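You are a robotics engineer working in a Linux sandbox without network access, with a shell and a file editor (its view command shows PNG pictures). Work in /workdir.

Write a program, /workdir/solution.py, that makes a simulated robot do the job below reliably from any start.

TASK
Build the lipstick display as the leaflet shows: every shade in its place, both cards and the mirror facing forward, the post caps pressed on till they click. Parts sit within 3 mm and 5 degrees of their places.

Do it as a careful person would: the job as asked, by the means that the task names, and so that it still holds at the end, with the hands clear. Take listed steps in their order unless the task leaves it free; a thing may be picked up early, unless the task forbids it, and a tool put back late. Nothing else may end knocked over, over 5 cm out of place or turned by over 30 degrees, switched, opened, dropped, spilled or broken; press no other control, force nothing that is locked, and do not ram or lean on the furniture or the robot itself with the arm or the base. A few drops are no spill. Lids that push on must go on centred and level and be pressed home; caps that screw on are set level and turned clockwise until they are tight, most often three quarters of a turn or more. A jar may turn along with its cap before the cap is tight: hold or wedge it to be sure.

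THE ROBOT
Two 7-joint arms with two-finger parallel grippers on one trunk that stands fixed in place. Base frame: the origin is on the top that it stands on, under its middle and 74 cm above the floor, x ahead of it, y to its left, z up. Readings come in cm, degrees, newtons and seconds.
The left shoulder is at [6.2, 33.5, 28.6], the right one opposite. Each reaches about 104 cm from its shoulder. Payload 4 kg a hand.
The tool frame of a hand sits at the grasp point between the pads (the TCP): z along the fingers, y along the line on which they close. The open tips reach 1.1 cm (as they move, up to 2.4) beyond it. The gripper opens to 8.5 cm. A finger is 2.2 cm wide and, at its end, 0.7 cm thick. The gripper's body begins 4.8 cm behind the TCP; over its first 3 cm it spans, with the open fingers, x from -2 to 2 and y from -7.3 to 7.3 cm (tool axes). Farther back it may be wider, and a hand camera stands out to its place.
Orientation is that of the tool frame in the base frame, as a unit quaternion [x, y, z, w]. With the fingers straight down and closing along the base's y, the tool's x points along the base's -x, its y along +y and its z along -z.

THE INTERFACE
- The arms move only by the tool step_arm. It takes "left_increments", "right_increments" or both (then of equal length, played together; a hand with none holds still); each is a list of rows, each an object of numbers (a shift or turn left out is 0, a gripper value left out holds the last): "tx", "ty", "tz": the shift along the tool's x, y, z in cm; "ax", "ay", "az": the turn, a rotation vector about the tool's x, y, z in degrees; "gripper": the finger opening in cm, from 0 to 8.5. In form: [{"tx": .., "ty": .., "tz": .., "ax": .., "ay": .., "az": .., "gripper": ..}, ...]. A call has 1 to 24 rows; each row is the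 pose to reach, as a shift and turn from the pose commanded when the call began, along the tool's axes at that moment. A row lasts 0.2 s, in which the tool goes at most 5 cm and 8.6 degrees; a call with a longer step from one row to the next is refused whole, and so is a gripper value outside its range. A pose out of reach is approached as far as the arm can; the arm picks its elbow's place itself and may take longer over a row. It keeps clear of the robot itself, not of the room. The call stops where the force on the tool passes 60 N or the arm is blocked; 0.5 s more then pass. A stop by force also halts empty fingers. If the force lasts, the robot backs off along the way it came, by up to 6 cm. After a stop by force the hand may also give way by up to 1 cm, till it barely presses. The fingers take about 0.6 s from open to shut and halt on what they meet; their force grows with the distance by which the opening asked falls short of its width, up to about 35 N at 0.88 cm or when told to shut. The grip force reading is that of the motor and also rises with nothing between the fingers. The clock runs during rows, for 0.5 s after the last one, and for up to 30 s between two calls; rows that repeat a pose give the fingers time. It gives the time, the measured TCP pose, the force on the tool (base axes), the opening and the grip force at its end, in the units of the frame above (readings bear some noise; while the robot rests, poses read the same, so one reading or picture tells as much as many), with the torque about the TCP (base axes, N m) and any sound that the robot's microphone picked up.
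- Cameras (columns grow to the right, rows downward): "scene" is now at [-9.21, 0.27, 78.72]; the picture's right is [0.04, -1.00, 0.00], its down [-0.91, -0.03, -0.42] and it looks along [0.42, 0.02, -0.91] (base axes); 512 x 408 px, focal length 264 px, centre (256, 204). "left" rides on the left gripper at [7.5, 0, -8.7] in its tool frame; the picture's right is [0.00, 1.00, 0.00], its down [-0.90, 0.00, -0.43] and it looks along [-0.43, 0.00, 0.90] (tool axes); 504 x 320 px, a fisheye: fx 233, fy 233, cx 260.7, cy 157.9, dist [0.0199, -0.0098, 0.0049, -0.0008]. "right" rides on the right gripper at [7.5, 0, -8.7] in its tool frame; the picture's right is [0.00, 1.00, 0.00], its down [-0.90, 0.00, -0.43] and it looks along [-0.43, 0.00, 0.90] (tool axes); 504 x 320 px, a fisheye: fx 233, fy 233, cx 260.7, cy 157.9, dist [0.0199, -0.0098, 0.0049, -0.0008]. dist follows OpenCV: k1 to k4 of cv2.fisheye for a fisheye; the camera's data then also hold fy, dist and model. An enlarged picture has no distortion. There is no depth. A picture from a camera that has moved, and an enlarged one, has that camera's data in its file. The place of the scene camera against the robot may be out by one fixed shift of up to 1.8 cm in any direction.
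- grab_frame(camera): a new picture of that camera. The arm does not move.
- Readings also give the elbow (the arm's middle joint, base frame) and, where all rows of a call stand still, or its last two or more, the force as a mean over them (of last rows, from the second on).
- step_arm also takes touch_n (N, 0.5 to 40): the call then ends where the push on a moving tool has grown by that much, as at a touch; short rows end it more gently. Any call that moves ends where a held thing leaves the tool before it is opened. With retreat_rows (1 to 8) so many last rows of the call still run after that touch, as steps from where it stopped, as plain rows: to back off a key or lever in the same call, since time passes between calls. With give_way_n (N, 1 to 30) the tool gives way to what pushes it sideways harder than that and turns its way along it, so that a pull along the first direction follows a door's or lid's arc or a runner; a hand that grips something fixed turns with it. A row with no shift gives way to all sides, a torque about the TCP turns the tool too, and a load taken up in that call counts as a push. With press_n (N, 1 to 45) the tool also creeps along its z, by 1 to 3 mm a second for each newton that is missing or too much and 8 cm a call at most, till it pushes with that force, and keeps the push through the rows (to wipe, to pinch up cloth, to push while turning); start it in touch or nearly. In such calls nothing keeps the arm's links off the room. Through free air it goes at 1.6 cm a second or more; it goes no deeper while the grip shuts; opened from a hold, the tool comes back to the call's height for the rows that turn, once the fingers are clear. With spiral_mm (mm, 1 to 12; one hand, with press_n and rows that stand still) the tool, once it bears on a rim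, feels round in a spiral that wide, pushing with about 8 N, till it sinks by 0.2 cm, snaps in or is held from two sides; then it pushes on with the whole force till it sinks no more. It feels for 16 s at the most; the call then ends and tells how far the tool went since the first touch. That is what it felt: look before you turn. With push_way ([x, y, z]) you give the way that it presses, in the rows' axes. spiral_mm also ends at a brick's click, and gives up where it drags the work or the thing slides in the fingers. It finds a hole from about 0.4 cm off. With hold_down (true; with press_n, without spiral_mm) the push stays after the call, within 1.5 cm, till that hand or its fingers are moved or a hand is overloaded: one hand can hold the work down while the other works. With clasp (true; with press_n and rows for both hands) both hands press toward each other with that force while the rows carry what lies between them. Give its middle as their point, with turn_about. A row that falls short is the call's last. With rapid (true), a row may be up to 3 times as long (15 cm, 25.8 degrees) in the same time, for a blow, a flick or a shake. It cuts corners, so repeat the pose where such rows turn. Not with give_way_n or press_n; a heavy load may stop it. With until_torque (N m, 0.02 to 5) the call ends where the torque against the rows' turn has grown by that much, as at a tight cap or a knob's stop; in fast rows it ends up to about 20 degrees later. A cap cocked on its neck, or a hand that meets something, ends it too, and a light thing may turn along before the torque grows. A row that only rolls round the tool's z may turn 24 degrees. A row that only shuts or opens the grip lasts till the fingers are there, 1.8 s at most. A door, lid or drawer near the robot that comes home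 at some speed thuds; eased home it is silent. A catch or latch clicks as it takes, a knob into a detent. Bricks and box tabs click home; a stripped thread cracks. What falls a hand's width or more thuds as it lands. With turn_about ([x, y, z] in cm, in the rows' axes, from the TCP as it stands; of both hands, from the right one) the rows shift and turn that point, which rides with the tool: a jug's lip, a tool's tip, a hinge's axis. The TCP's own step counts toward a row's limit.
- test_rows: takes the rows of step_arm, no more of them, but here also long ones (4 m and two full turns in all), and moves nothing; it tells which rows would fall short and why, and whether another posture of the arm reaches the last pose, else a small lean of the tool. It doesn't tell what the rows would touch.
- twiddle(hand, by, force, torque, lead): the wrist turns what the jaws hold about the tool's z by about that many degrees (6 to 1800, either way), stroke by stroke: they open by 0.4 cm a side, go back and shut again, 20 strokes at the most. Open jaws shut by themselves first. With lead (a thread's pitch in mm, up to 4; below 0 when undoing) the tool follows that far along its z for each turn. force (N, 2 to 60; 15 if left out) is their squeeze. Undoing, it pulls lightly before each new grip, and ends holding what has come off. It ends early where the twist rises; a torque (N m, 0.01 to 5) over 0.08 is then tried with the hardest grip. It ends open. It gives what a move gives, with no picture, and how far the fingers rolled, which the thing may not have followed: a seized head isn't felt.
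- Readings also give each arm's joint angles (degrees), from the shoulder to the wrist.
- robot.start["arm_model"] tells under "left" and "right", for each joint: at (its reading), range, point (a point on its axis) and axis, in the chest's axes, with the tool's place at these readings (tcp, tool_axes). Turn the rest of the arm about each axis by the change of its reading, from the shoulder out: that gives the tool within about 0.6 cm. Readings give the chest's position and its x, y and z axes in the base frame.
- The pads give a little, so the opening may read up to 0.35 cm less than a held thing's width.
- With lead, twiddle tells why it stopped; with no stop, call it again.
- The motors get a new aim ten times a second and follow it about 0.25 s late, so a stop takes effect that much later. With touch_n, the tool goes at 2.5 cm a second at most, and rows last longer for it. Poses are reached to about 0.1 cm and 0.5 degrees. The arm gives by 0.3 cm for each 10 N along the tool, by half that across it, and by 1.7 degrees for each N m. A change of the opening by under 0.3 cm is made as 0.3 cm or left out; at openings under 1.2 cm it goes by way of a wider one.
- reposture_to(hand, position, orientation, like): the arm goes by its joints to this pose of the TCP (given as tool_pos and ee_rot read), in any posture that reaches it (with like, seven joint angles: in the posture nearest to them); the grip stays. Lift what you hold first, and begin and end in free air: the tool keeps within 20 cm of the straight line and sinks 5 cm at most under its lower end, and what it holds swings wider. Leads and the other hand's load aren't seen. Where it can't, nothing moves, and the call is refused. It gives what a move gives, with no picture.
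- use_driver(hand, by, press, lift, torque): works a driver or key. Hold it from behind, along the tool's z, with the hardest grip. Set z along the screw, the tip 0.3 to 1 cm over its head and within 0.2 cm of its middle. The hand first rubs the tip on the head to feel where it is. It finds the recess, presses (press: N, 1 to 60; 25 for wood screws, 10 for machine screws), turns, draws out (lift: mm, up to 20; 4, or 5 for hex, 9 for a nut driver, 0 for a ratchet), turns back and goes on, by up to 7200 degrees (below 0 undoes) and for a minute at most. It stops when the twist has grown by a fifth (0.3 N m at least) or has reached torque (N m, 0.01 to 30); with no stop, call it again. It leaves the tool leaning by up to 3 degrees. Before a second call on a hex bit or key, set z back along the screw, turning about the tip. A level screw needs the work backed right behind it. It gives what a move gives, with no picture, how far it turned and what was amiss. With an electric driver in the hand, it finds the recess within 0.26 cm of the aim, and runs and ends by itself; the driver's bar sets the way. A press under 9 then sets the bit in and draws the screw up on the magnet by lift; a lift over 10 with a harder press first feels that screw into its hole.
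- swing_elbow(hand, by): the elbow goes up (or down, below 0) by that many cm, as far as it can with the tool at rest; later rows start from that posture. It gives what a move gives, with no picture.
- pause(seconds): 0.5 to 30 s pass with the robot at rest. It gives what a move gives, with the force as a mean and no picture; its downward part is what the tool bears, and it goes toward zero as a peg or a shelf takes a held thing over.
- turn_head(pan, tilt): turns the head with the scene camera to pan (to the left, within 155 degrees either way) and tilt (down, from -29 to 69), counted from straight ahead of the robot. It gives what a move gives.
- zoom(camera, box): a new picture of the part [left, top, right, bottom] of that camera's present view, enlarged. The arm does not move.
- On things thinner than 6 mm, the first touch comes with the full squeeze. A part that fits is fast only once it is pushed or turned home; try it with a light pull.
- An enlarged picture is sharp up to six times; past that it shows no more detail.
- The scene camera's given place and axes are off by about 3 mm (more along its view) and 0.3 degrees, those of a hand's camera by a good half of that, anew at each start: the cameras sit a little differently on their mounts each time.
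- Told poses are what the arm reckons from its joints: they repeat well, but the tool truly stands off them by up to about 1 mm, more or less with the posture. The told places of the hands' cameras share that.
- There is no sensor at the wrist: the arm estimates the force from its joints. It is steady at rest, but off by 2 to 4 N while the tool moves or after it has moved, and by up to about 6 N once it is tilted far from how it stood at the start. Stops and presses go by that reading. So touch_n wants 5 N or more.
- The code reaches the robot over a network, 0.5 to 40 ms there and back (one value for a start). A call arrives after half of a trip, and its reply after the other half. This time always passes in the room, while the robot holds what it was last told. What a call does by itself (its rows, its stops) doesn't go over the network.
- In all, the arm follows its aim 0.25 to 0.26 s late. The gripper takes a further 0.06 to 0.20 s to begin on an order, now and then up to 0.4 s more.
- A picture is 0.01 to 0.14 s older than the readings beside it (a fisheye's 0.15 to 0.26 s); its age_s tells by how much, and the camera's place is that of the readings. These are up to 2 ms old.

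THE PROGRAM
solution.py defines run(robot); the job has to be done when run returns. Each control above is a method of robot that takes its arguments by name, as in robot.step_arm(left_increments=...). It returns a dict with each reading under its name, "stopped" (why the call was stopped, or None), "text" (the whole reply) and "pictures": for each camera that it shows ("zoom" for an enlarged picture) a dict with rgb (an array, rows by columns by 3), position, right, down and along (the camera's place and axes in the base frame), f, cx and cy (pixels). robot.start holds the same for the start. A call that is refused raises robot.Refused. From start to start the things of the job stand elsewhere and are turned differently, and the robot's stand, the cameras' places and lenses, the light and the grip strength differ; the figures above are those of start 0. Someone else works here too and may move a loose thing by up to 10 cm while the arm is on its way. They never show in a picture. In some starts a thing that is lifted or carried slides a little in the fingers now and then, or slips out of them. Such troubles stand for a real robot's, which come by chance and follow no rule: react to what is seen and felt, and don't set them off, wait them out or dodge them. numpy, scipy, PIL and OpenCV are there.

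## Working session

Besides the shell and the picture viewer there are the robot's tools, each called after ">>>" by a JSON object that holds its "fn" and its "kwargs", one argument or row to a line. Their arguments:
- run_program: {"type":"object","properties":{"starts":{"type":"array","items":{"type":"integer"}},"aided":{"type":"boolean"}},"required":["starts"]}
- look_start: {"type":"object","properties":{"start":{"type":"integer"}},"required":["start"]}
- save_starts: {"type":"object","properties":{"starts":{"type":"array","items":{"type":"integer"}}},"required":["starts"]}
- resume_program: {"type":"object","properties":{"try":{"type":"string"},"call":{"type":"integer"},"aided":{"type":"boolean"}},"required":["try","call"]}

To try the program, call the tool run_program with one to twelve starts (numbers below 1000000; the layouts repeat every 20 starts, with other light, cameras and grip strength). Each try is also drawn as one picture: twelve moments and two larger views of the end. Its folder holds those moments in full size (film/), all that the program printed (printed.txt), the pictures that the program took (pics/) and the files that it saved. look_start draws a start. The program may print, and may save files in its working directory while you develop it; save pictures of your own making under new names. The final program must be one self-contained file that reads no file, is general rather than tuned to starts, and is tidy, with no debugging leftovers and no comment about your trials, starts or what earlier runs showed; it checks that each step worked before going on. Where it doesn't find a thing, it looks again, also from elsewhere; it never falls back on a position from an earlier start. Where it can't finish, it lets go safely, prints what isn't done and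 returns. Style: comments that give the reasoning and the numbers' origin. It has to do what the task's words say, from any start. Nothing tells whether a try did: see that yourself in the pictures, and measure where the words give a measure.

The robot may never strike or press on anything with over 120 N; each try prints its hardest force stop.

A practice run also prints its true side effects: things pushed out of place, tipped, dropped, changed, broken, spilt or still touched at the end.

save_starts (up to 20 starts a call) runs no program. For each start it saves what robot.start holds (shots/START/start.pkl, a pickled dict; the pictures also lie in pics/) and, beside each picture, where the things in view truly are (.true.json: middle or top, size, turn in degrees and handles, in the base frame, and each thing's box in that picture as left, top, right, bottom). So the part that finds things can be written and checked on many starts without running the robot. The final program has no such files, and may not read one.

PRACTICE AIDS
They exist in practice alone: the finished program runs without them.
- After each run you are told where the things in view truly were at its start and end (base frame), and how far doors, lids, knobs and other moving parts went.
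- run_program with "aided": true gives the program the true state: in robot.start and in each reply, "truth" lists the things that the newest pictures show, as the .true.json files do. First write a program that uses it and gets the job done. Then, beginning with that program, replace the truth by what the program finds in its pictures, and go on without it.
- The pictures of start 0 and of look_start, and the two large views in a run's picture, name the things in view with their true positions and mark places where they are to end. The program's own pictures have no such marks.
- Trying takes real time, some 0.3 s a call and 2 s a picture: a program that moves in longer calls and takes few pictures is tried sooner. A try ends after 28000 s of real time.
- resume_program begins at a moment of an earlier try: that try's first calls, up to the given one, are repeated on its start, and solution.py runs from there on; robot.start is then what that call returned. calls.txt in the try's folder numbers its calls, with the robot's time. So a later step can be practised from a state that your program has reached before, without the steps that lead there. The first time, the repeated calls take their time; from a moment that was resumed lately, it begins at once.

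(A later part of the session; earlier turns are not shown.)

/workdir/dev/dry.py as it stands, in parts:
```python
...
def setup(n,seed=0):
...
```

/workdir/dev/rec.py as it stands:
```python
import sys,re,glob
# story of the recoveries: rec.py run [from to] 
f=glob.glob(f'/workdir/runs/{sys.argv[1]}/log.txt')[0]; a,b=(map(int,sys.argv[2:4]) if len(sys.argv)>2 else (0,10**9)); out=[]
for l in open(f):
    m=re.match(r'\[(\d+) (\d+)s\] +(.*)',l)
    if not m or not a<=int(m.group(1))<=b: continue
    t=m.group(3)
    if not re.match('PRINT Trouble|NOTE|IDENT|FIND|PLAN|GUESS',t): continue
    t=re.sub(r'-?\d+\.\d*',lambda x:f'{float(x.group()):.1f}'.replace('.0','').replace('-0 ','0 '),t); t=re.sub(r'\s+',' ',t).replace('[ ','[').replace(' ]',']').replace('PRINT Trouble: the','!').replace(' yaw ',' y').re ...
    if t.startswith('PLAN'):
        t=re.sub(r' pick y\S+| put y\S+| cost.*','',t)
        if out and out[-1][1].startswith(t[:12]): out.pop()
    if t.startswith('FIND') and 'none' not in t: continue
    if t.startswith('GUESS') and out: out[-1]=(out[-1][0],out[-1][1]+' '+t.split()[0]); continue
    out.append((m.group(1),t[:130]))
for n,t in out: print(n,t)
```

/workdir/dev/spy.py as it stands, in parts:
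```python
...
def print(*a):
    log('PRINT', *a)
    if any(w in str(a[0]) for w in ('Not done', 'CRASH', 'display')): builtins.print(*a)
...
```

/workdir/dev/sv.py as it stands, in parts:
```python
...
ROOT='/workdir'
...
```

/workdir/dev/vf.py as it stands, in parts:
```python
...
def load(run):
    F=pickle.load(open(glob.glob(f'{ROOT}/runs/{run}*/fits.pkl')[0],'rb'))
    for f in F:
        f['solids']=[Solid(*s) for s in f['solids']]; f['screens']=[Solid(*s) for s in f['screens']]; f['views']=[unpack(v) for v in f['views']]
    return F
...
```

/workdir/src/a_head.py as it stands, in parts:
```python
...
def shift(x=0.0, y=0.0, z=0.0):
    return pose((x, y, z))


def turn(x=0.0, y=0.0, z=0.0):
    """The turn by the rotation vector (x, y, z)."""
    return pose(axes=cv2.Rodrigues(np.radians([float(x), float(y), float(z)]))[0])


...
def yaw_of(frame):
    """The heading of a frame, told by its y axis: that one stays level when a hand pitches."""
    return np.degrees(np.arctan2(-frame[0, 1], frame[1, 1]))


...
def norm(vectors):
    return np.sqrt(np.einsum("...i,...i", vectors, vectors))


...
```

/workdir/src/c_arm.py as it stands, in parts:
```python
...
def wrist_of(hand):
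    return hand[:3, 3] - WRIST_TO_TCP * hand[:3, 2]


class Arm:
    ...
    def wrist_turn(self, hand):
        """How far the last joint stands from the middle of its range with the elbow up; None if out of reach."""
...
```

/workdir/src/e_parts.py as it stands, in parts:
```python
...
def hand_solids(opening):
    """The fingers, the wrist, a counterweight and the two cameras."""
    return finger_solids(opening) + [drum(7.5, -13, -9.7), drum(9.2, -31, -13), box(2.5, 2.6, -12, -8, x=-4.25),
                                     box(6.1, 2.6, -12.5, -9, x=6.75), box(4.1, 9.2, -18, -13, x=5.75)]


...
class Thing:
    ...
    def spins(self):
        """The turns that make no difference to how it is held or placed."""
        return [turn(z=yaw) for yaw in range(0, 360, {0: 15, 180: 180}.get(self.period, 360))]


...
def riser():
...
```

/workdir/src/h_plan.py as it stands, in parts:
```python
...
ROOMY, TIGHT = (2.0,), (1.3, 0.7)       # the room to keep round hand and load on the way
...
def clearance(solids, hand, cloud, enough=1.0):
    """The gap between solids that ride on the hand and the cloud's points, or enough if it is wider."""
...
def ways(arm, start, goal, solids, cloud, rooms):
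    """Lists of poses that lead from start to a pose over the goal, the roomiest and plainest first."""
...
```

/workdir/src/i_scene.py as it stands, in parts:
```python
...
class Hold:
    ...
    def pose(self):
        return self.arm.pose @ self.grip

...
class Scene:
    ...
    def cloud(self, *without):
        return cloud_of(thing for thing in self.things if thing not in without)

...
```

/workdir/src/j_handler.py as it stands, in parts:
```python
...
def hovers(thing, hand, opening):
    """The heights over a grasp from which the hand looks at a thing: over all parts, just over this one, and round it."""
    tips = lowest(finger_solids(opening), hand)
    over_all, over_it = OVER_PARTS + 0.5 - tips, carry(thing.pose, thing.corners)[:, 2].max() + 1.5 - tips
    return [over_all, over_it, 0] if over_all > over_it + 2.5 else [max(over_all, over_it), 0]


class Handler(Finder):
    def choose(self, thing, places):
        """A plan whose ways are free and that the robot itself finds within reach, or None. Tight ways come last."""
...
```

```bash
cd /workdir; python3 dev/rec.py 026_start5 1300 1600; awk -F'[][ ]' '$2>=1520 && $2<=1570' runs/026_start5/log.txt | cut -c1-260; ls runs/026_start5 runs/026_start5/film; sed -n '1545,1565p' runs/026_start5/calls.txt | cut -c1-200
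```

```text
1306 PLAN pink gloss [46.3 -4.6 0] y17.8 t0 -> left to [34 25 3] 0 lean 0
1336 NOTE dropped pink gloss [45.8 2.5 19.1] y15.4 t0.4
1336 ! pink gloss has slipped out of the fingers.
1366 IDENT#15 pink gloss 3 [45.8 2.7 0] y13 t0.4 -> False GUESS#4
1391 IDENT#16 pink gloss 3 [46.9 -1.7 0.9] y-71.8 t90 -> [46.9 -1.7 1] y-72.1 t92.7 gap [-0.1 0 0.1] t90 y-72
1391 PLAN red gloss [36.5 -8.5 0] y-17.6 t0 -> left to [34 17 3] 0 lean 0
1412 NOTE dropped red gloss [37.7 -1.6 20] y-12.4 t0.5
1412 ! red gloss has slipped out of the fingers.
1442 IDENT#17 red gloss 3 [37.6 -1.6 0] y-14.1 t0.5 -> False GUESS#5
1467 IDENT#18 red gloss 3 [34.8 -6.6 0.9] y177.1 t90 -> [34.8 -6.6 1] y177 t91.2 gap [-0.1 0.1 0.1] t90 y-93
1547 PLAN pink gloss [17.2 -5 0] y-179.3 t0 -> left to [34 25 3] 0 lean 10
1562 ! left arm was stopped: stopped in row 3 (left hand): the force on the tool passed its limit at 65 N (the readings are from after 
1572 PLAN red gloss [34.8 -6.6 1] y177 t91.2 -> right to [29 -2 1] 90 lean 90
1581 ! red gloss is no longer where it was.
[1520 1696s]  fit#164 take pink gloss d [0.   0.02 0.  ] [ 0.    0.   -0.08] q 0.83 TRUE gap [-0.11 -0.02  0.05] tilt 90 yaw 31.0
[1522 1700s]  step r 14 {'touch_n': 8} pos [20.36  7.01  5.85] F [ 0.9 -1.6  1.7] [ 0.32 -0.13  0.  ] w 2.96 0.0 |  
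[1524 1701s]  fit#165 take pink gloss d [-0.03 -0.04  0.  ] [0.   0.   0.48] q 0.85 TRUE gap [-0.1   0.03  0.05] tilt 90 yaw 31.0
[1526 1704s]  step r 7 {'touch_n': 8} pos [20.33  6.93  2.65] F [ 0.5 -1.2  2.8] [ 0.42 -0.3  -0.24] w 2.96 0.0 |  
[1528 1705s]  fit#166 take pink gloss d [ 0.   -0.01  0.  ] [ 0.    0.   -0.08] q 0.84 TRUE gap [-0.11  0.03  0.05] tilt 90 yaw 31.0
[1530 1706s]  step r 1 {} pos [20.35  6.94  2.68] F [-0.6 -1.4  2.7] [ 0.39 -0.29 -0.12] w 1.92 40.8 |  
[1532 1708s]  fit#167 take pink gloss d [-0.03 -0.01  0.  ] [0. 0. 0.] q 0.81 TRUE gap [-0.09  0.06  0.05] tilt 90 yaw 139.0
[1541 1723s]  fit#168 regard/set_down pink gloss d [0.   0.01 0.01] [ 0.13  0.07 -0.01] q 0.78 TRUE gap [-0.08  0.01 -0.01] tilt 1 yaw -180.0
[1541 1723s]  fit#170 regard/set_down pink gloss d [-0.    0.02  0.01] [ 0.08  0.12 -0.02] q 0.78 TRUE gap [-0.08  0.01 -0.01] tilt 1 yaw -180.0
[1541 1723s]  REGARD pink gloss foot moved [-0.03  0.03 -0.03] [ 0.13  0.15 -0.08] TRUE gap [-0.08  0.01 -0.01] tilt 1 yaw -180.0
[1543 1728s]  step r 24 {'touch_n': 6} pos [18.74 -4.92  7.95] F [ 0.  -2.6  3.9] [ 0.25 -0.18 -0.25] w 1.92 40.9 | stopped in row 14 (right hand): TOUCH 
[1547 1732s]  fit#171 let_go pink gloss d [ 0.18 -0.    0.  ] [0.   0.   0.69] q 0.84 TRUE gap [-0.18  0.    0.  ] tilt 0 yaw -180.0
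[1547 1732s] PLAN pink gloss [17.18 -5.    0.  ] yaw -179.3 tilt 0.0 -> left pick yaw 1 to [34. 25.  3.] 0 put yaw 180 lean 10 cost 2.2
[1553 1745s]   reposture_to  [-54.  13.  50.  86.  -9.  86.  14.] -> [-86.  10.   8.  85.  -1.  85.   5.] moved [ 0.02 -0.06 -0.01]
[1562 1760s]  step l 3 {} pos [16.79 -4.99 14.56] F [4.4 2.8 5. ] [0.15 0.46 0.05] w 5.16 18.6 | stops so far: 1, the hardest at 65 N / stopped in row 3 (left hand): the force on the tool passed its limit at 65 N (the readings are from after the stop) 
[1562 1760s] PRINT Trouble: the left arm was stopped: stopped in row 3 (left hand): the force on the tool passed its limit at 65 N (the readings are from after the stop); the commanded pose is now the measured one.
[1563 1762s]  step l 5 {} pos [16.66 -5.08 19.49] F [0.5 0.2 0.5] [ 0.03  0.2  -0.09] w 4.88 20.8 | stops so far: 1, the hardest at 65 N 
[1563 1762s] PLAN red gloss [34.79 -6.57  0.96] yaw 177.0 tilt 91.2 -> right pick yaw 177 to [31. -5.  1.] 90 put yaw 180 lean 120 cost 1.4
[1565 1765s]  step l 1 {} pos [16.71 -5.07 19.49] F [0.4 0.3 0.4] [ 0.03  0.19 -0.08] w 4.88 21.0 | stops so far: 1, the hardest at 65 N 
[1566 1771s]  step l 24 {} pos [37.2  56.76 29.76] F [0.2 0.4 2.1] [-0.14  0.   -0.13] w 8.48 0.0 | stops so far: 1, the hardest at 65 N 
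[1567 1775s]  step l 12 {} pos [ 3.89 71.94 35.14] F [0.5 0.2 1.9] [-0.09  0.1  -0.01] w 8.48 0.1 | stops so far: 1, the hardest at 65 N 
[1569 1779s]   reposture_to stops so far: 1, the hardest at 65 N [-50.  14.  57.  88. -12.  84.  17.] -> [-84.  11.  11.  86.  -2.  83.   5.] moved [0.02 0.03 0.  ]
[1570 1780s]  step l 2 {} pos [ 3.97 72.01 35.88] F [0.1 0.6 0.4] [-0.13  0.1  -0.13] w 8.48 0.1 | stops so far: 1, the hardest at 65 N 
runs/026_start5:
calls.txt
film
film.png
fits.pkl
gs0.pkl
gs1.pkl
gs10.pkl
gs11.pkl
gs12.pkl
gs13.pkl
gs14.pkl
gs15.pkl
gs16.pkl
gs17.pkl
gs18.pkl
gs19.pkl
gs2.pkl
gs20.pkl
gs21.pkl
gs22.pkl
gs23.pkl
gs24.pkl
gs25.pkl
gs26.pkl
gs27.pkl
gs28.pkl
gs29.pkl
gs3.pkl
gs30.pkl
gs31.pkl
gs4.pkl
gs5.pkl
gs6.pkl
gs7.pkl
gs8.pkl
gs9.pkl
id0.pkl
id1.pkl
id10.pkl
id100.pkl
id101.pkl
id102.pkl
id103.pkl
id104.pkl
id105.pkl
id106.pkl
id107.pkl
id108.pkl
id109.pkl
id11.pkl
id110.pkl
id111.pkl
id112.pkl
id113.pkl
id114.pkl
id115.pkl
id116.pkl
id117.pkl
id118.pkl
id119.pkl
id12.pkl
id120.pkl
id121.pkl
id122.pkl
id123.pkl
id124.pkl
id125.pkl
id126.pkl
id127.pkl
id128.pkl
id129.pkl
id13.pkl
id130.pkl
id131.pkl
id132.pkl
id133.pkl
id134.pkl
id135.pkl
id136.pkl
id137.pkl
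id138.pkl
id139.pkl
id14.pkl
id140.pkl
id141.pkl
id142.pkl
id143.pkl
id144.pkl
id145.pkl
id146.pkl
id147.pkl
id148.pkl
id149.pkl
id15.pkl
id16.pkl
id17.pkl
id18.pkl
id19.pkl
id2.pkl
id20.pkl
id21.pkl
id22.pkl
id23.pkl
id24.pkl
id25.pkl
id26.pkl
id27.pkl
id28.pkl
id29.pkl
id3.pkl
id30.pkl
id31.pkl
id32.pkl
id33.pkl
id34.pkl
id35.pkl
id36.pkl
id37.pkl
id38.pkl
id39.pkl
id4.pkl
id40.pkl
id41.pkl
id42.pkl
id43.pkl
id44.pkl
id45.pkl
id46.pkl
id47.pkl
id48.pkl
id49.pkl
id5.pkl
id50.pkl
id51.pkl
id52.pkl
id53.pkl
id54.pkl
id55.pkl
id56.pkl
id57.pkl
id58.pkl
id59.pkl
id6.pkl
id60.pkl
id61.pkl
id62.pkl
id63.pkl
id64.pkl
id65.pkl
id66.pkl
id67.pkl
id68.pkl
id69.pkl
id7.pkl
id70.pkl
id71.pkl
id72.pkl
id73.pkl
id74.pkl
id75.pkl
id76.pkl
id77.pkl
id78.pkl
id79.pkl
id8.pkl
id80.pkl
id81.pkl
id82.pkl
id83.pkl
id84.pkl
id85.pkl
id86.pkl
id87.pkl
id88.pkl
id89.pkl
id9.pkl
id90.pkl
id91.pkl
id92.pkl
id93.pkl
id94.pkl
id95.pkl
id96.pkl
id97.pkl
id98.pkl
id99.pkl
log.txt
pics
printed.txt
solution.py

runs/026_start5/film:
00_0s.png
01_102s.png
02_429s.png
03_832s.png
04_1259s.png
05_2356s.png
06_2897s.png
07_3948s.png
08_4850s.png
09_5958s.png
10_8123s.png
11_8632s.png
1545 1730.5 s step_arm
1546 1731.5 s pause
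1547 1731.5 s zoom
1548 1731.7 s test_rows
1549 1732.4 s step_arm
1550 1737.8 s step_arm
1551 1740.3 s step_arm
1552 1741.6 s swing_elbow
1553 1744.8 s reposture_to
1554 1745.7 s step_arm
1555 1746.7 s pause
1556 1746.8 s test_rows
1557 1746.9 s test_rows
1558 1747.6 s step_arm
1559 1753.7 s step_arm
1560 1756.6 s step_arm
1561 1758.8 s swing_elbow
1562 1760.1 s step_arm
1563 1761.6 s step_arm
1564 1764.6 s test_rows
1565 1765.3 s step_arm
```

```bash
cd /workdir; ls runs/026_start5/pics | wc -l; ls runs/026_start5/pics | tail -5;  grep -n "CAL" runs/026_start5/log.txt | cut -c1-200; awk -F'[][ ]' '$2>=1571 && $2<=1600' runs/026_start5/log.txt | cut -c1-220 | head -30; rm -f tmp/a.png; python3 -c "
import cv2,numpy as np
a=[cv2.imread('runs/026_start5/film/'+n) for n in ('04_1259s.png','05_2356s.png')]
print(a[0].shape); cv2.imwrite('tmp/a.png',np.hstack(a))"
```

```text
2888
918_zoom.png
926_zoom.json
926_zoom.png
934_zoom.json
934_zoom.png
8:[169 174s] CAL right [-0.11 -0.02  0.41] [ 0.01  0.06 -0.25] offset [0. 0. 0.] base [33.09 18.96  0.  ] yaw 0.2 tilt 0.0
11:[243 244s] CAL left [0.01 0.04 0.14] [-0.    0.27  0.03] offset [ 0.15 -0.02  0.  ] base [33.09 18.96  0.  ] yaw 0.2 tilt 0.0
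[1572 1781s] PLAN red gloss [34.79 -6.57  0.96] yaw 177.0 tilt 91.2 -> right pick yaw 177 to [29. -2.  1.] 90 put yaw -120 lean 90 cost 1.4
[1575 1782s]  step r 1 {} pos [  3.96 -71.88  36.02] F [-2.2  0.3  2.9] [ 0.25 -0.24 -0.16] w 8.52 0.1 | stops so far: 1, the hardest at 65 N 
[1576 1787s]  step r 24 {} pos [ 35.22 -13.19  14.78] F [-0.4 -3.   1. ] [ 0.56  0.09 -0.17] w 3.88 0.1 | stops so far: 1, the hardest at 65 N 
[1577 1789s]  step r 3 {} pos [28.41 -6.34 12.12] F [-1.  -2.2  1.6] [ 0.4  -0.03 -0.17] w 3.88 0.2 | stops so far: 1, the hardest at 65 N 
[1579 1791s]  step r 2 {} pos [28.49 -6.19 12.33] F [ 0.7 -1.9  0.1] [ 0.38  0.1  -0.24] w 3.88 0.2 | stops so far: 1, the hardest at 65 N 
[1581 1792s]  fit#172 take red gloss d [0.61 0.5  0.  ] [0.   0.   4.91] q 0.26 TRUE gap [ 0.24 -1.07  0.12] tilt 90 yaw -83.0
[1581 1792s] PRINT Trouble: the red gloss is no longer where it was.
[1582 1793s]  step r 5 {} pos [28.48 -6.22 17.29] F [ 1.5 -2.4  3.5] [ 0.4   0.26 -0.29] w 3.88 0.1 | stops so far: 1, the hardest at 65 N 
[1585 1794s]  step r 1 {} pos [28.48 -6.22 17.29] F [ 1.4 -2.4  3.1] [ 0.4   0.22 -0.25] w 3.88 0.1 | stops so far: 1, the hardest at 65 N 
[1586 1799s]  step r 21 {} pos [27.37 -4.25 26.97] F [-0.3 -0.7  2.5] [ 0.14  0.01 -0.33] w 8.52 0.1 | stops so far: 1, the hardest at 65 N 
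[1588 1803s]   reposture_to stops so far: 1, the hardest at 65 N [ 26.  12. -32. 102.   7.  68.  90.] -> [ 51.   9.  -3. 103.   0.  67.  96.] moved [-0.02  0.05  0.01]
[1589 1804s]  step r 2 {} pos [27.42 -4.35 26.94] F [0.4 0.1 2.1] [ 0.21  0.14 -0.31] w 8.52 0.2 | stops so far: 1, the hardest at 65 N 
[1596 1806s]  step r 1 {} pos [27.42 -4.35 26.94] F [0.3 0.2 1.9] [ 0.21  0.12 -0.3 ] w 8.52 0.1 | stops so far: 1, the hardest at 65 N 
[1597 1811s]  step r 24 {} pos [30.08 -8.72 27.04] F [-0.4 -0.2  1.3] [ 0.18  0.08 -0.39] w 8.52 0.0 | stops so far: 1, the hardest at 65 N 
[1598 1813s]  step r 9 {} pos [ 30.84 -10.27  27.01] F [-0.2 -2.4  2.1] [ 0.39  0.05 -0.25] w 8.52 0.3 | stops so far: 1, the hardest at 65 N 
[1600 1815s]  step r 2 {} pos [ 30.95 -10.34  27.  ] F [-0.1 -2.4  1.8] [ 0.44  0.13 -0.26] w 8.52 0.1 | stops so far: 1, the hardest at 65 N 
(400, 640, 3)
```

View /workdir/tmp/a.png

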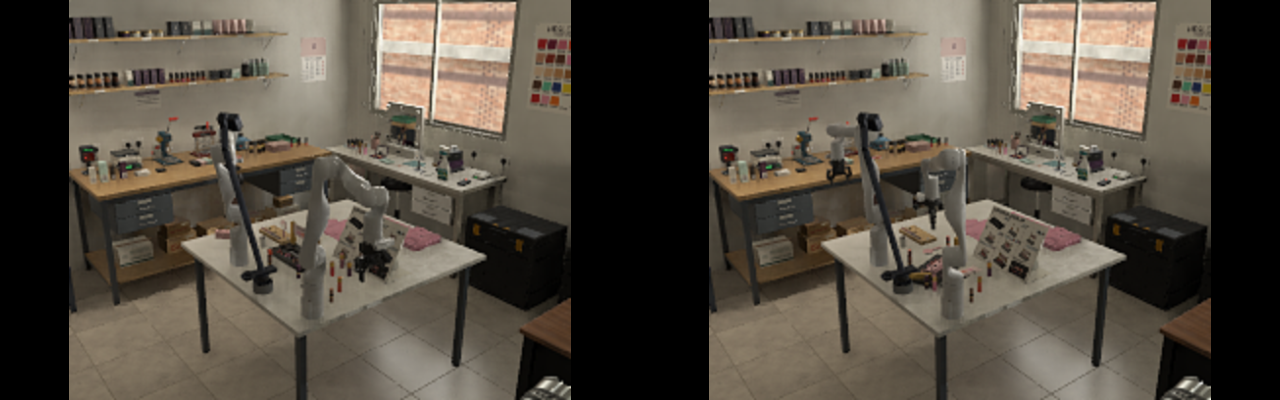

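```bash
cd /workdir; python3 dev/rec.py 026_start5 0 1310; python3 - <<'E'
import pickle,numpy as np
np.set_printoptions(precision=1,suppress=True)
d=pickle.load(open('runs/026_start5/id18.pkl','rb'))
for i,p in enumerate(d['things'][:12]): print(i, None if p is None else p[:3,3])
for o in d['truth']: print(o['name'],o['centre'],o['tilt'],o['yaw'])
E
```

```text
243 PLAN post [42.2 59.9 0.5] y-0.1 t0 -> left to [39 30 1] 0 lean 0
265 NOTE dropped post [44 50 19.5] y-0.1 t0.5
265 ! post has slipped out of the fingers.
296 IDENT#0 post 3 [44.4 50 0] y1.8 t0.5 -> False GUESS#0
321 IDENT#1 post 3 [52.3 59.5 1] y-55.4 t90 -> [52.2 59.6 0.9] y124.6 t89.3 gap [-0.1 0 -0] t90 y-145
321 PLAN post [42.2 53.9 0.5] y-0.1 t0 -> left to [39 7 1] 0 lean 0
343 NOTE dropped post [48 31.1 14.6] y-86.4 t0.8
343 ! post has slipped out of the fingers.
374 IDENT#2 post 3 [48.2 31.1 0] y-82.9 t0.8 -> False GUESS#1
399 IDENT#3 post 3 [49.9 43.4 0] y33.4 t0 -> False
424 IDENT#4 post 3 [45.8 47.4 2.3] y-141.8 t0 -> False
449 IDENT#5 post 3 [49 45.7 0] y-135.4 t0 -> False
607 IDENT#6 post 3 [47.9 33 0] y-76.5 t0 -> [47.9 33.1 0] y-78.1 t0 gap [-0.1 0 0.1] t0 y-167
607 PLAN post [52.2 59.6 0.9] y124.6 t89.3 -> left to [27 -5 0] 0 lean 60
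670 IDENT#7 post 3 [27 -4.9 0] y58.8 t0 -> [27.1 -4.7 0] y-120.2 t0 gap [-0.1 0 0.1] t0 y150
670 PLAN post [27.1 -4.7 0] y-120.2 t0 -> left to [39 30 1] 0 lean 10
711 PLAN post [47.9 33.1 0] y-78.1 t0 -> left to [39 7 1] 0 lean 10
751 PLAN header card [46.5 51.4 0.5] y-0.1 t0 -> left to [39 19 10] 0 lean 0
799 PLAN post cap [50.2 18.8 0] y-0 t0 -> left to [39 30 17] 0 lean 0
824 NOTE dropped post cap [48.2 21.6 16.1] y150.1 t0.4
824 ! post cap has slipped out of the fingers.
855 IDENT#8 post cap 3 [48.1 21.8 0] y150.1 t0.4 -> False GUESS#2
879 IDENT#9 post cap 3 [51.9 14.7 0.1] y-0 t0 -> [52.6 14 1.3] y117.7 t92.1 
1017 PLAN post cap [52.6 14 1.3] y117.7 t92.1 -> left to [18 -10 1] 90 lean 90
1054 ! post cap does not rest where it was let go.
1086 IDENT#10 post cap 3 [18 -10.3 1.2] y-179.5 t90 -> [18 -10.3 1.1] y-179 t95 
1086 PLAN post cap [6.4 48.6 0] y-0 t0 -> left to [39 7 17] 0 lean 20
1115 NOTE dropped post cap [31.9 45.7 19.2] y-179.8 t0.5
1115 ! post cap has slipped out of the fingers.
1146 IDENT#11 post cap 3 [32.4 45.5 0] y-179.8 t0.5 -> False GUESS#3
1171 IDENT#12 post cap 3 [12.2 47.1 0.1] y-0 t0 -> False
1198 IDENT#13 post cap 3 [40 33.7 2.7] y-0 t0 -> False
1224 IDENT#14 post cap 3 [26.4 45.5 0.1] y-0 t0 -> [27.9 43.7 1] y130 t90 
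1224 PRINT Trouble: no arm can bring the post cap to its place.
1261 PLAN gloss riser [12.1 10 0] y89.7 t0 -> right to [34 19 2] 9 lean 0
1306 PLAN pink gloss [46.3 -4.6 0] y17.8 t0 -> left to [34 25 3] 0 lean 0
0 [0. 0. 0.]
1 [33.1 19.   0. ]
2 [42.2 51.4  0. ]
3 [ 51.8 -11.    0. ]
4 [39.3 30.4  0.8]
5 [39.3  7.4  0.8]
6 [42.1 44.4  0.5]
7 [39.3 18.9  9.6]
8 [37.9 51.4  0.5]
9 [34.1 19.   0.8]
10 [46.9 -1.7  1. ]
11 [ 28.9 -24.    0. ]
grooved post [39.2, 30.5, 9.2] 0 -90.0
grooved post [39.2, 7.5, 9.2] 0 90.0
header card [39.2, 18.9, 13.1] 0 -90.0
shade strip [37.7, 51.5, 2.4] 0 -90.0
round mirror [42.0, 44.5, 6.6] 0 -90.0
gloss riser [34.0, 19.0, 3.0] 0 -90.0
wand pot [27.1, 43.9, 3.4] 0 91.0
red tester lipstick [46.7, 26.9, 3.6] 0 51.0
orange tester lipstick [19.3, 24.0, 3.6] 0 -165.0
pink tester lipstick [21.8, -14.1, 3.6] 0 5.0
purple tester lipstick [21.1, -0.1, 3.6] 0 21.0
beige tester lipstick [19.2, -29.3, 3.6] 0 44.0
brown tester lipstick [15.9, 19.0, 3.6] 0 107.0
pink tester gloss [48.0, -5.4, 1.0] 90 -72.0
orange tester gloss [28.8, -23.8, 3.9] 0 -58.0
red tester gloss [30.8, -6.3, 1.0] 90 -93.0
```

```bash
cd /workdir; cat dev/dry.py dev/sv.py dev/fk.py; cat dev/ed.py
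```

```text
# dry run of the planning on stored layouts, with no robot:  python dry.py seed_count layouts...
from sv import *
import time, itertools
from dataclasses import replace
G['print']=lambda *a:None
G['fit']=lambda solids,frame,*a:(frame,1)
class FakeRobot:
    class Refused(Exception): pass
    def __init__(s,n): s.start=pickle.load(open(f'{ROOT}/shots/0/start.pkl','rb'))
def fake(arm):
    arm.told=arm.pose
    def follow(way,step=4,grip=None,**o):
        for h in way:
            w=arm.wrist_turn(h); arm.told=h
            if w is not None: arm.reply[arm.side+'_joint angles']=[0]*6+[-arm.sign*w]
        if grip is not None: arm.reply[arm.side+'_grip_width']=grip or arm.want
        arm.reply['stopped']=None; return None
    arm.reply=dict(arm.reply); arm.follow=follow; arm.rest=lambda *a:None; arm.reaches=lambda way:all(arm.wrist_turn(h) is not None for h in way[-1:]); arm.look_round=lambda:[]; arm.call=lambda *a,**k:None; arm.note=lambda r:None
    def press(*a,**k): arm.clicks+=1
    arm.touch=lambda g,*a:(follow([g]),True)[1]; arm.press=press; arm.raise_elbow=lambda:None; arm.want=0
class Dry(Builder):
    def look_at(s,arm,*a):
        v=type('V',(),{})(); v.hand=arm.pose; return v
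    def settle(s,thing,guess,*a,**k): return guess,1
    def identify(s,*a): return True
    def regard(s): pass
    def sight(s,place,*a): return place
    def level_out(s,*a): pass
    def overhang(s): return 0
    def check_hold(s): pass
    def sink(s,aim,depth): s.hold.arm.follow([s.hold.hand_at(aim)]); return True
    def take(s,thing,plan):
        plan.arm.want=plan.grasp.width; s.line+=f" {plan.arm.side[0]}{180-tilt_of(plan.grasp.hand):.0f}:{plan.cost:.0f}"; s.takes+=1; super().take(thing,plan)
def setup(n,seed=0):
    b=Dry(FakeRobot(0)); [fake(a) for a in b.arms]; b.line=''; b.takes=0
    big=pickle.load(open(f'{ROOT}/tmp/big{n}.pkl','rb')); sm=pickle.load(open(f'{ROOT}/tmp/small{n}.pkl','rb'))
    b.base.pose,b.rack.pose,b.leaflet.pose=big['base'],big['rack'],big['leaflet']; b.fill_rack()
    for t in b.loose: t.pose=sm[t.name+str(int(t is b.caps[1]))]
    f=f'{ROOT}/tmp/bare{n}.npy'
    if not os.path.exists(f): np.save(f,Chart([v for s,v in survey(n)[0]],TABLE_LOW,TABLE_HIGH).layer('bare',0))
    b.bare=np.load(f)
    rng=np.random.default_rng(seed); b0=[replace(t) for t in b.things]
    for t in b.loose if seed else ():
        for _ in range(30):
            a=rng.uniform(0,2*np.pi); P=shift(*rng.uniform(3,10)*np.array([np.cos(a),np.sin(a)]))@t.pose@turn(z=rng.uniform(-20,20))
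            if clearance(t.solids,shift(z=.2)@P,b.cloud(t),2.1)>2 and -8<P[0,3]<60 and abs(P[1,3])<68: t.pose=P; break
    feet=cloud_of(b0); b.table=cv2.convexHull(feet[feet[:,2]<1,:2].astype('float32'))
    for a in b.arms: a.follow([shift(z=36-a.pose[2,3])@a.pose]); b.working=None; b.park(a)
    return b
if __name__=='__main__':
  for seed in map(int,sys.argv[1].split(',')):
    for n in map(int,sys.argv[2:]):
        t0=time.time(); b=setup(n,seed)
        def pr(t): b.line+=f' [{t}]'
        G['print']=pr; b.survey=lambda:None; b.build()
        miss=[t.name for t in b.racked+b.loose if t not in b.done]
        if miss: b.line+=f' [MISSING {miss}]'
        if b.takes>19: b.line+=f' [takes {b.takes}]'
        print(n,seed,b.line if os.environ.get('V') else ''.join(__import__('re').findall(r'\[.*?\]',b.line)),round(time.time()-t0),flush=True)
import pickle,glob,sys,os,json
import numpy as np, cv2
from PIL import Image
ROOT='/workdir'
def lib():
    g={}
    for f in sorted(glob.glob(ROOT+'/src/*.py')):
        exec(compile(open(f).read(),f,'exec'),g)
    return g
G=lib(); globals().update({k:v for k,v in G.items() if not k.startswith('__')})
def unpack(d):
    v=View.__new__(View); v.__dict__=dict(d); v.likenesses={}; return v
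def survey(n):
    f=glob.glob(f'{ROOT}/runs/0{"09" if n<10 else "10"}_start{n}/survey.pkl')[0]
    d=pickle.load(open(f,'rb')); T=[]
    for s,v,t in d:
        for o in t or []:
            if not any(o['name']==p['name'] and np.hypot(*np.subtract(o['centre'],p['centre'])[:2])<.5 for p in T): T.append(o)
    return [(s,unpack(v)) for s,v,t in d],T
def u8(im): return np.clip(im,0,255).astype('uint8')
def save(im,f): Image.fromarray(u8(im)).save(ROOT+'/tmp/'+f)
def tile(ims,cols,scale=1):
    ims=[cv2.resize(u8(i),None,fx=scale,fy=scale,interpolation=cv2.INTER_AREA if scale<1 else cv2.INTER_CUBIC) for i in ims]
    h=max(i.shape[0] for i in ims); w=max(i.shape[1] for i in ims); cols=min(cols,len(ims))
    W=np.zeros((h*((len(ims)+cols-1)//cols),w*cols,3),'uint8')
    for j,i in enumerate(ims):
        if i.ndim==2: i=np.dstack([i]*3)
        W[(j//cols)*h:(j//cols)*h+i.shape[0],(j%cols)*w:(j%cols)*w+i.shape[1]]=i
    return W
def draw(v,solids,frame,scale=2,im=None,col=(0,255,0),gain=1,screens=(),crop=False):
    if im is None: im=cv2.resize(u8(255*(np.clip(v.rgb/255*gain,0,1))**.75),None,fx=scale,fy=scale,interpolation=cv2.INTER_CUBIC)
    e=Edges(v,solids,frame,.1,screens)
    for p in e.pixels:
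        cv2.circle(im,tuple((((p+.5)*scale-.5)*16).astype(int)),14,col,-1,cv2.LINE_AA,4)
    if crop and len(e.pixels):
        lo=np.maximum((e.pixels.min(0)*scale-crop).astype(int),0); hi=(e.pixels.max(0)*scale+crop).astype(int)
        im=im[lo[1]:hi[1],lo[0]:hi[0]]
    return im
def rect(v,frame,x0,x1,y0,y1,z,res):
    xs=x1-(np.arange(int(round((x1-x0)/res)))+.5)*res; ys=y1-(np.arange(int(round((y1-y0)/res)))+.5)*res
    X,Y=np.meshgrid(xs,ys,indexing='ij')
    return cv2.remap(v.rgb,v.pixels(carry(frame,np.stack([X,Y,np.full_like(X,z)],-1))).astype('float32'),None,cv2.INTER_CUBIC)
np.set_printoptions(precision=3,suppress=True,linewidth=160)
from sv import *
import re
s=pickle.load(open(ROOT+'/shots/0/start.pkl','rb'))
def fk(side,j):
    m=s['arm_model'][side]; T=np.eye(4)
    for p,a,q,q0 in zip(m['point'],m['axis'],j,m['at']): T=T@shift(*p)@turn(*np.array(a)*(q-q0))@shift(*-np.array(p))
    return carry(T,m['tcp'])
L=open(sys.argv[1]).read().split('\n')
for i,l in enumerate(L):
    m=re.search(r'reposture.*\[([^\[]*?)\] -> \[(.*?)\] moved (.*)',l)
    if m:
        a,b=(np.array(x.split(),float) for x in m.groups()[:2]); side='left' if 'left' in L[i+1] else 'right'
        P=np.array([fk(side,a+(b-a)*t)-(fk(side,a)*(1-t)+fk(side,b)*t) for t in np.linspace(0,1,11)])
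        print(l[:12],a[:3],b[:3],'dev',norm(P).max().round(1),'down',P[:,2].min().round(1),m.group(3))
def edit(p,*pairs):
    p='/workdir/'+p; s=open(p).read()
    for a,b in zip(pairs[::2],pairs[1::2]):
        assert a in s,(p,a)
        s=s.replace(a,b)
    open(p,'w').write(s)
def span(p,first,after,new):
    p='/workdir/'+p; s=open(p).read(); a=s.index(first); b=s.index(after,a+1) if after else len(s)
    open(p,'w').write(s[:a]+new+s[b:])
```

```bash
cd /workdir/dev; cat > t5.py <<'E'
from dry import *
b=setup(5); d=pickle.load(open(ROOT+'/runs/026_start5/id18.pkl','rb'))
for t,p in zip(b.things,d['things']): t.pose=p
g=b.glosses[0]; g.pose=shift(17.18,-5,0)@turn(z=-179.3)
b.working=None
pl=b.choose(g,[b.riser.pose@shift(0,6,2.6)@s for s in g.spins()])
arm=pl.arm; grasp=pl.spin@pl.grasp.hand; r=hovers(g,g.pose@grasp,pl.opening); goal=shift(z=r[0])@g.pose@grasp
print(arm.side,arm.pose[:3,3],yaw_of(arm.pose),goal[:3,3],yaw_of(goal))
way=next(ways(arm,arm.pose,goal,hand_solids(8.5),b.cloud(),ROOMY))
for h in way: print(h[:3,3].round(1),round(yaw_of(h)),round(arm.wrist_turn(h)),round(clearance(hand_solids(8.5),h,b.cloud(),9),1), round(norm((wrist_of(h)-arm.shoulder)[:2]),1))
E
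python3 t5.py
```

```text
left [ 4. 72. 36.] -90.0 [17.18  -5.    12.282] 0.6999999999999819
[ 4. 72. 36.] -90 -3 9 39.1
[ 7.2 72.  35.4] -97 -6 9 39.1
[10.3 71.8 34.9] -105 -9 9 39.1
[13.4 71.4 34.3] -112 -11 9 39.1
[16.5 70.7 33.8] -120 -14 9 39.1
[19.5 69.7 33.2] -127 -17 9 39.1
[22.4 68.5 32.7] -135 -20 9 39.2
[25.3 67.1 32.1] -142 -23 9 39.2
[28.  65.4 31.6] -150 -26 9 39.2
[30.5 63.6 31. ] -157 -29 9 39.2
[32.9 61.5 30.4] -165 -31 9 39.2
[35.1 59.3 29.9] -172 -34 9 39.2
[37.2 56.8 29.3] -180 -37 9 39.2
[39.  54.3 28.8] 173 -40 9 39.3
[40.6 51.5 28.2] 165 -43 9 39.3
[42.  48.7 27.7] 158 -46 9 39.3
[43.2 45.7 27.1] 150 -49 9 39.3
[44.1 42.7 26.6] 143 -51 9 39.3
[44.8 39.6 26. ] 135 -54 9 39.3
[45.2 36.4 25.4] 128 -57 7.5 39.3
[45.4 33.3 24.9] 120 -60 6.4 39.4
[45.3 30.1 24.3] 113 -63 5.9 39.4
[44.9 26.9 23.8] 105 -66 6.1 39.4
[44.3 23.8 23.2] 98 -69 5.5 39.4
[43.5 20.7 22.7] 90 -71 4.9 39.4
[42.4 17.8 22.1] 83 -74 4.5 39.4
[41.  14.9 21.6] 76 -77 4.3 39.5
[39.5 12.1 21. ] 68 -80 4.2 39.5
[37.7  9.5 20.4] 61 -83 2.4 39.5
[35.7  7.  19.9] 53 -86 2.2 39.5
[33.5  4.6 19.3] 46 -89 4.1 39.5
[31.2  2.5 18.8] 38 -91 7.4 39.5
[28.6  0.6 18.2] 31 -94 9 39.5
[25.9 -1.2 17.7] 23 -97 9 39.6
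[23.1 -2.7 17.1] 16 -100 8.8 39.6
[20.2 -4.  16.6] 8 -103 8.2 39.6
[17.2 -5.  16. ] 1 -106 7.8 39.6
```

```bash
cd /workdir; cat dev/slips.py; grep -l "slipped" runs/*/log.txt runs/*/printed.txt 2>/dev/null | tr '\n' ' '; for r in 014 015 016 017 021 023 024 025; do grep -H "slipped\|no longer" runs/${r}_*/log.txt 2>/dev/null | cut -c1-120; done; ls runs | cut -c1-3 | uniq -c | tr '\n' ' '; du -sh runs; df -h /workdir | tail -1
```

```text
import sys,glob,re
for f in sorted(sum((glob.glob(f'/workdir/runs/{r}*/log.txt') for r in sys.argv[1:]),[])):
    out=[]
    for l in open(f):
        m=re.search(r'\[(\d+) (\d+)s\]  REGARD (.*) foot moved \[(.*?)\] \[(.*?)\](?: TRUE gap \[(.*?)\])?',l)
        if m:
            d=list(map(float,m.group(4).split())); g=list(map(float,m.group(6).split())) if m.group(6) else [0,0,0]
            if d[2]+g[2]<-0.15 and (d[2]<-.15 or g[2]<-.2): out.append(f"{m.group(3)}@{m.group(2)} {d[2]+g[2]:.2f}")
        m=re.search(r'\[(\d+) (\d+)s\] PRINT.*?the (.*) (has slipped|is no longer)',l)
        if m: out.append(f"{'OUT' if 'slip' in m.group(4) else 'MOVED'} {m.group(3)}@{m.group(2)}")
    print(f.split('/')[-2],'; '.join(out))
runs/016_start0/log.txt runs/017_start4/log.txt runs/018_start0/log.txt runs/020_start1/log.txt runs/020_start3/log.txt runs/020_start8/log.txt runs/021_start26/log.txt runs/021_start28/log.txt runs/022_start28/log.txt runs/023_start24/log.txt runs/026_start1/log.txt runs/026_start2/log.txt runs/026_start5/log.txt runs/026_start8/log.txt runs/016_start0/printed.txt runs/017_start4/printed.txt runs/018_start0/printed.txt runs/020_start1/printed.txt runs/020_start3/printed.txt runs/020_start8/printed.txt runs/021_start26/printed.txt runs/021_start28/printed.txt runs/022_start28/printed.txt runs/023_start24/printed.txt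 runs/026_start1/printed.txt runs/026_start2/printed.txt runs/026_start5/printed.txt runs/026_start8/printed.txt runs/016_start0/log.txt:[687 731s] PRINT the shade strip has slipped out of the fingers
runs/016_start0/log.txt:[687 731s] PRINT Not done: the shade strip has slipped out of the fingers
runs/016_start2/log.txt:[436 489s] PRINT the post cap is no longer where it was
runs/017_start4/log.txt:[535 599s] PRINT Trouble: the gloss riser has slipped out of the fingers.
runs/021_start26/log.txt:[523 629s] PRINT Trouble: the gloss riser has slipped out of the fingers.
runs/021_start26/log.txt:[1084 1388s] PRINT Trouble: the purple lipstick has slipped out of the fingers.
runs/021_start28/log.txt:[312 333s] PRINT Trouble: the post has slipped out of the fingers.
runs/023_start24/log.txt:[888 1072s] PRINT Trouble: the wand pot is no longer where it was.
runs/023_start24/log.txt:[1247 1590s] PRINT Trouble: the beige lipstick has slipped out of the fingers.
      1 002       1 003       1 004       1 005       1 006       3 007       1 008      10 009      10 010       1 011       1 012       6 013       6 014       4 015       4 016       5 017       2 018       2 019       3 020       5 021       4 022       4 023       2 024       1 025       4 026 11G	runs
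/dev/vda        252G   13G   69G  16% /
```

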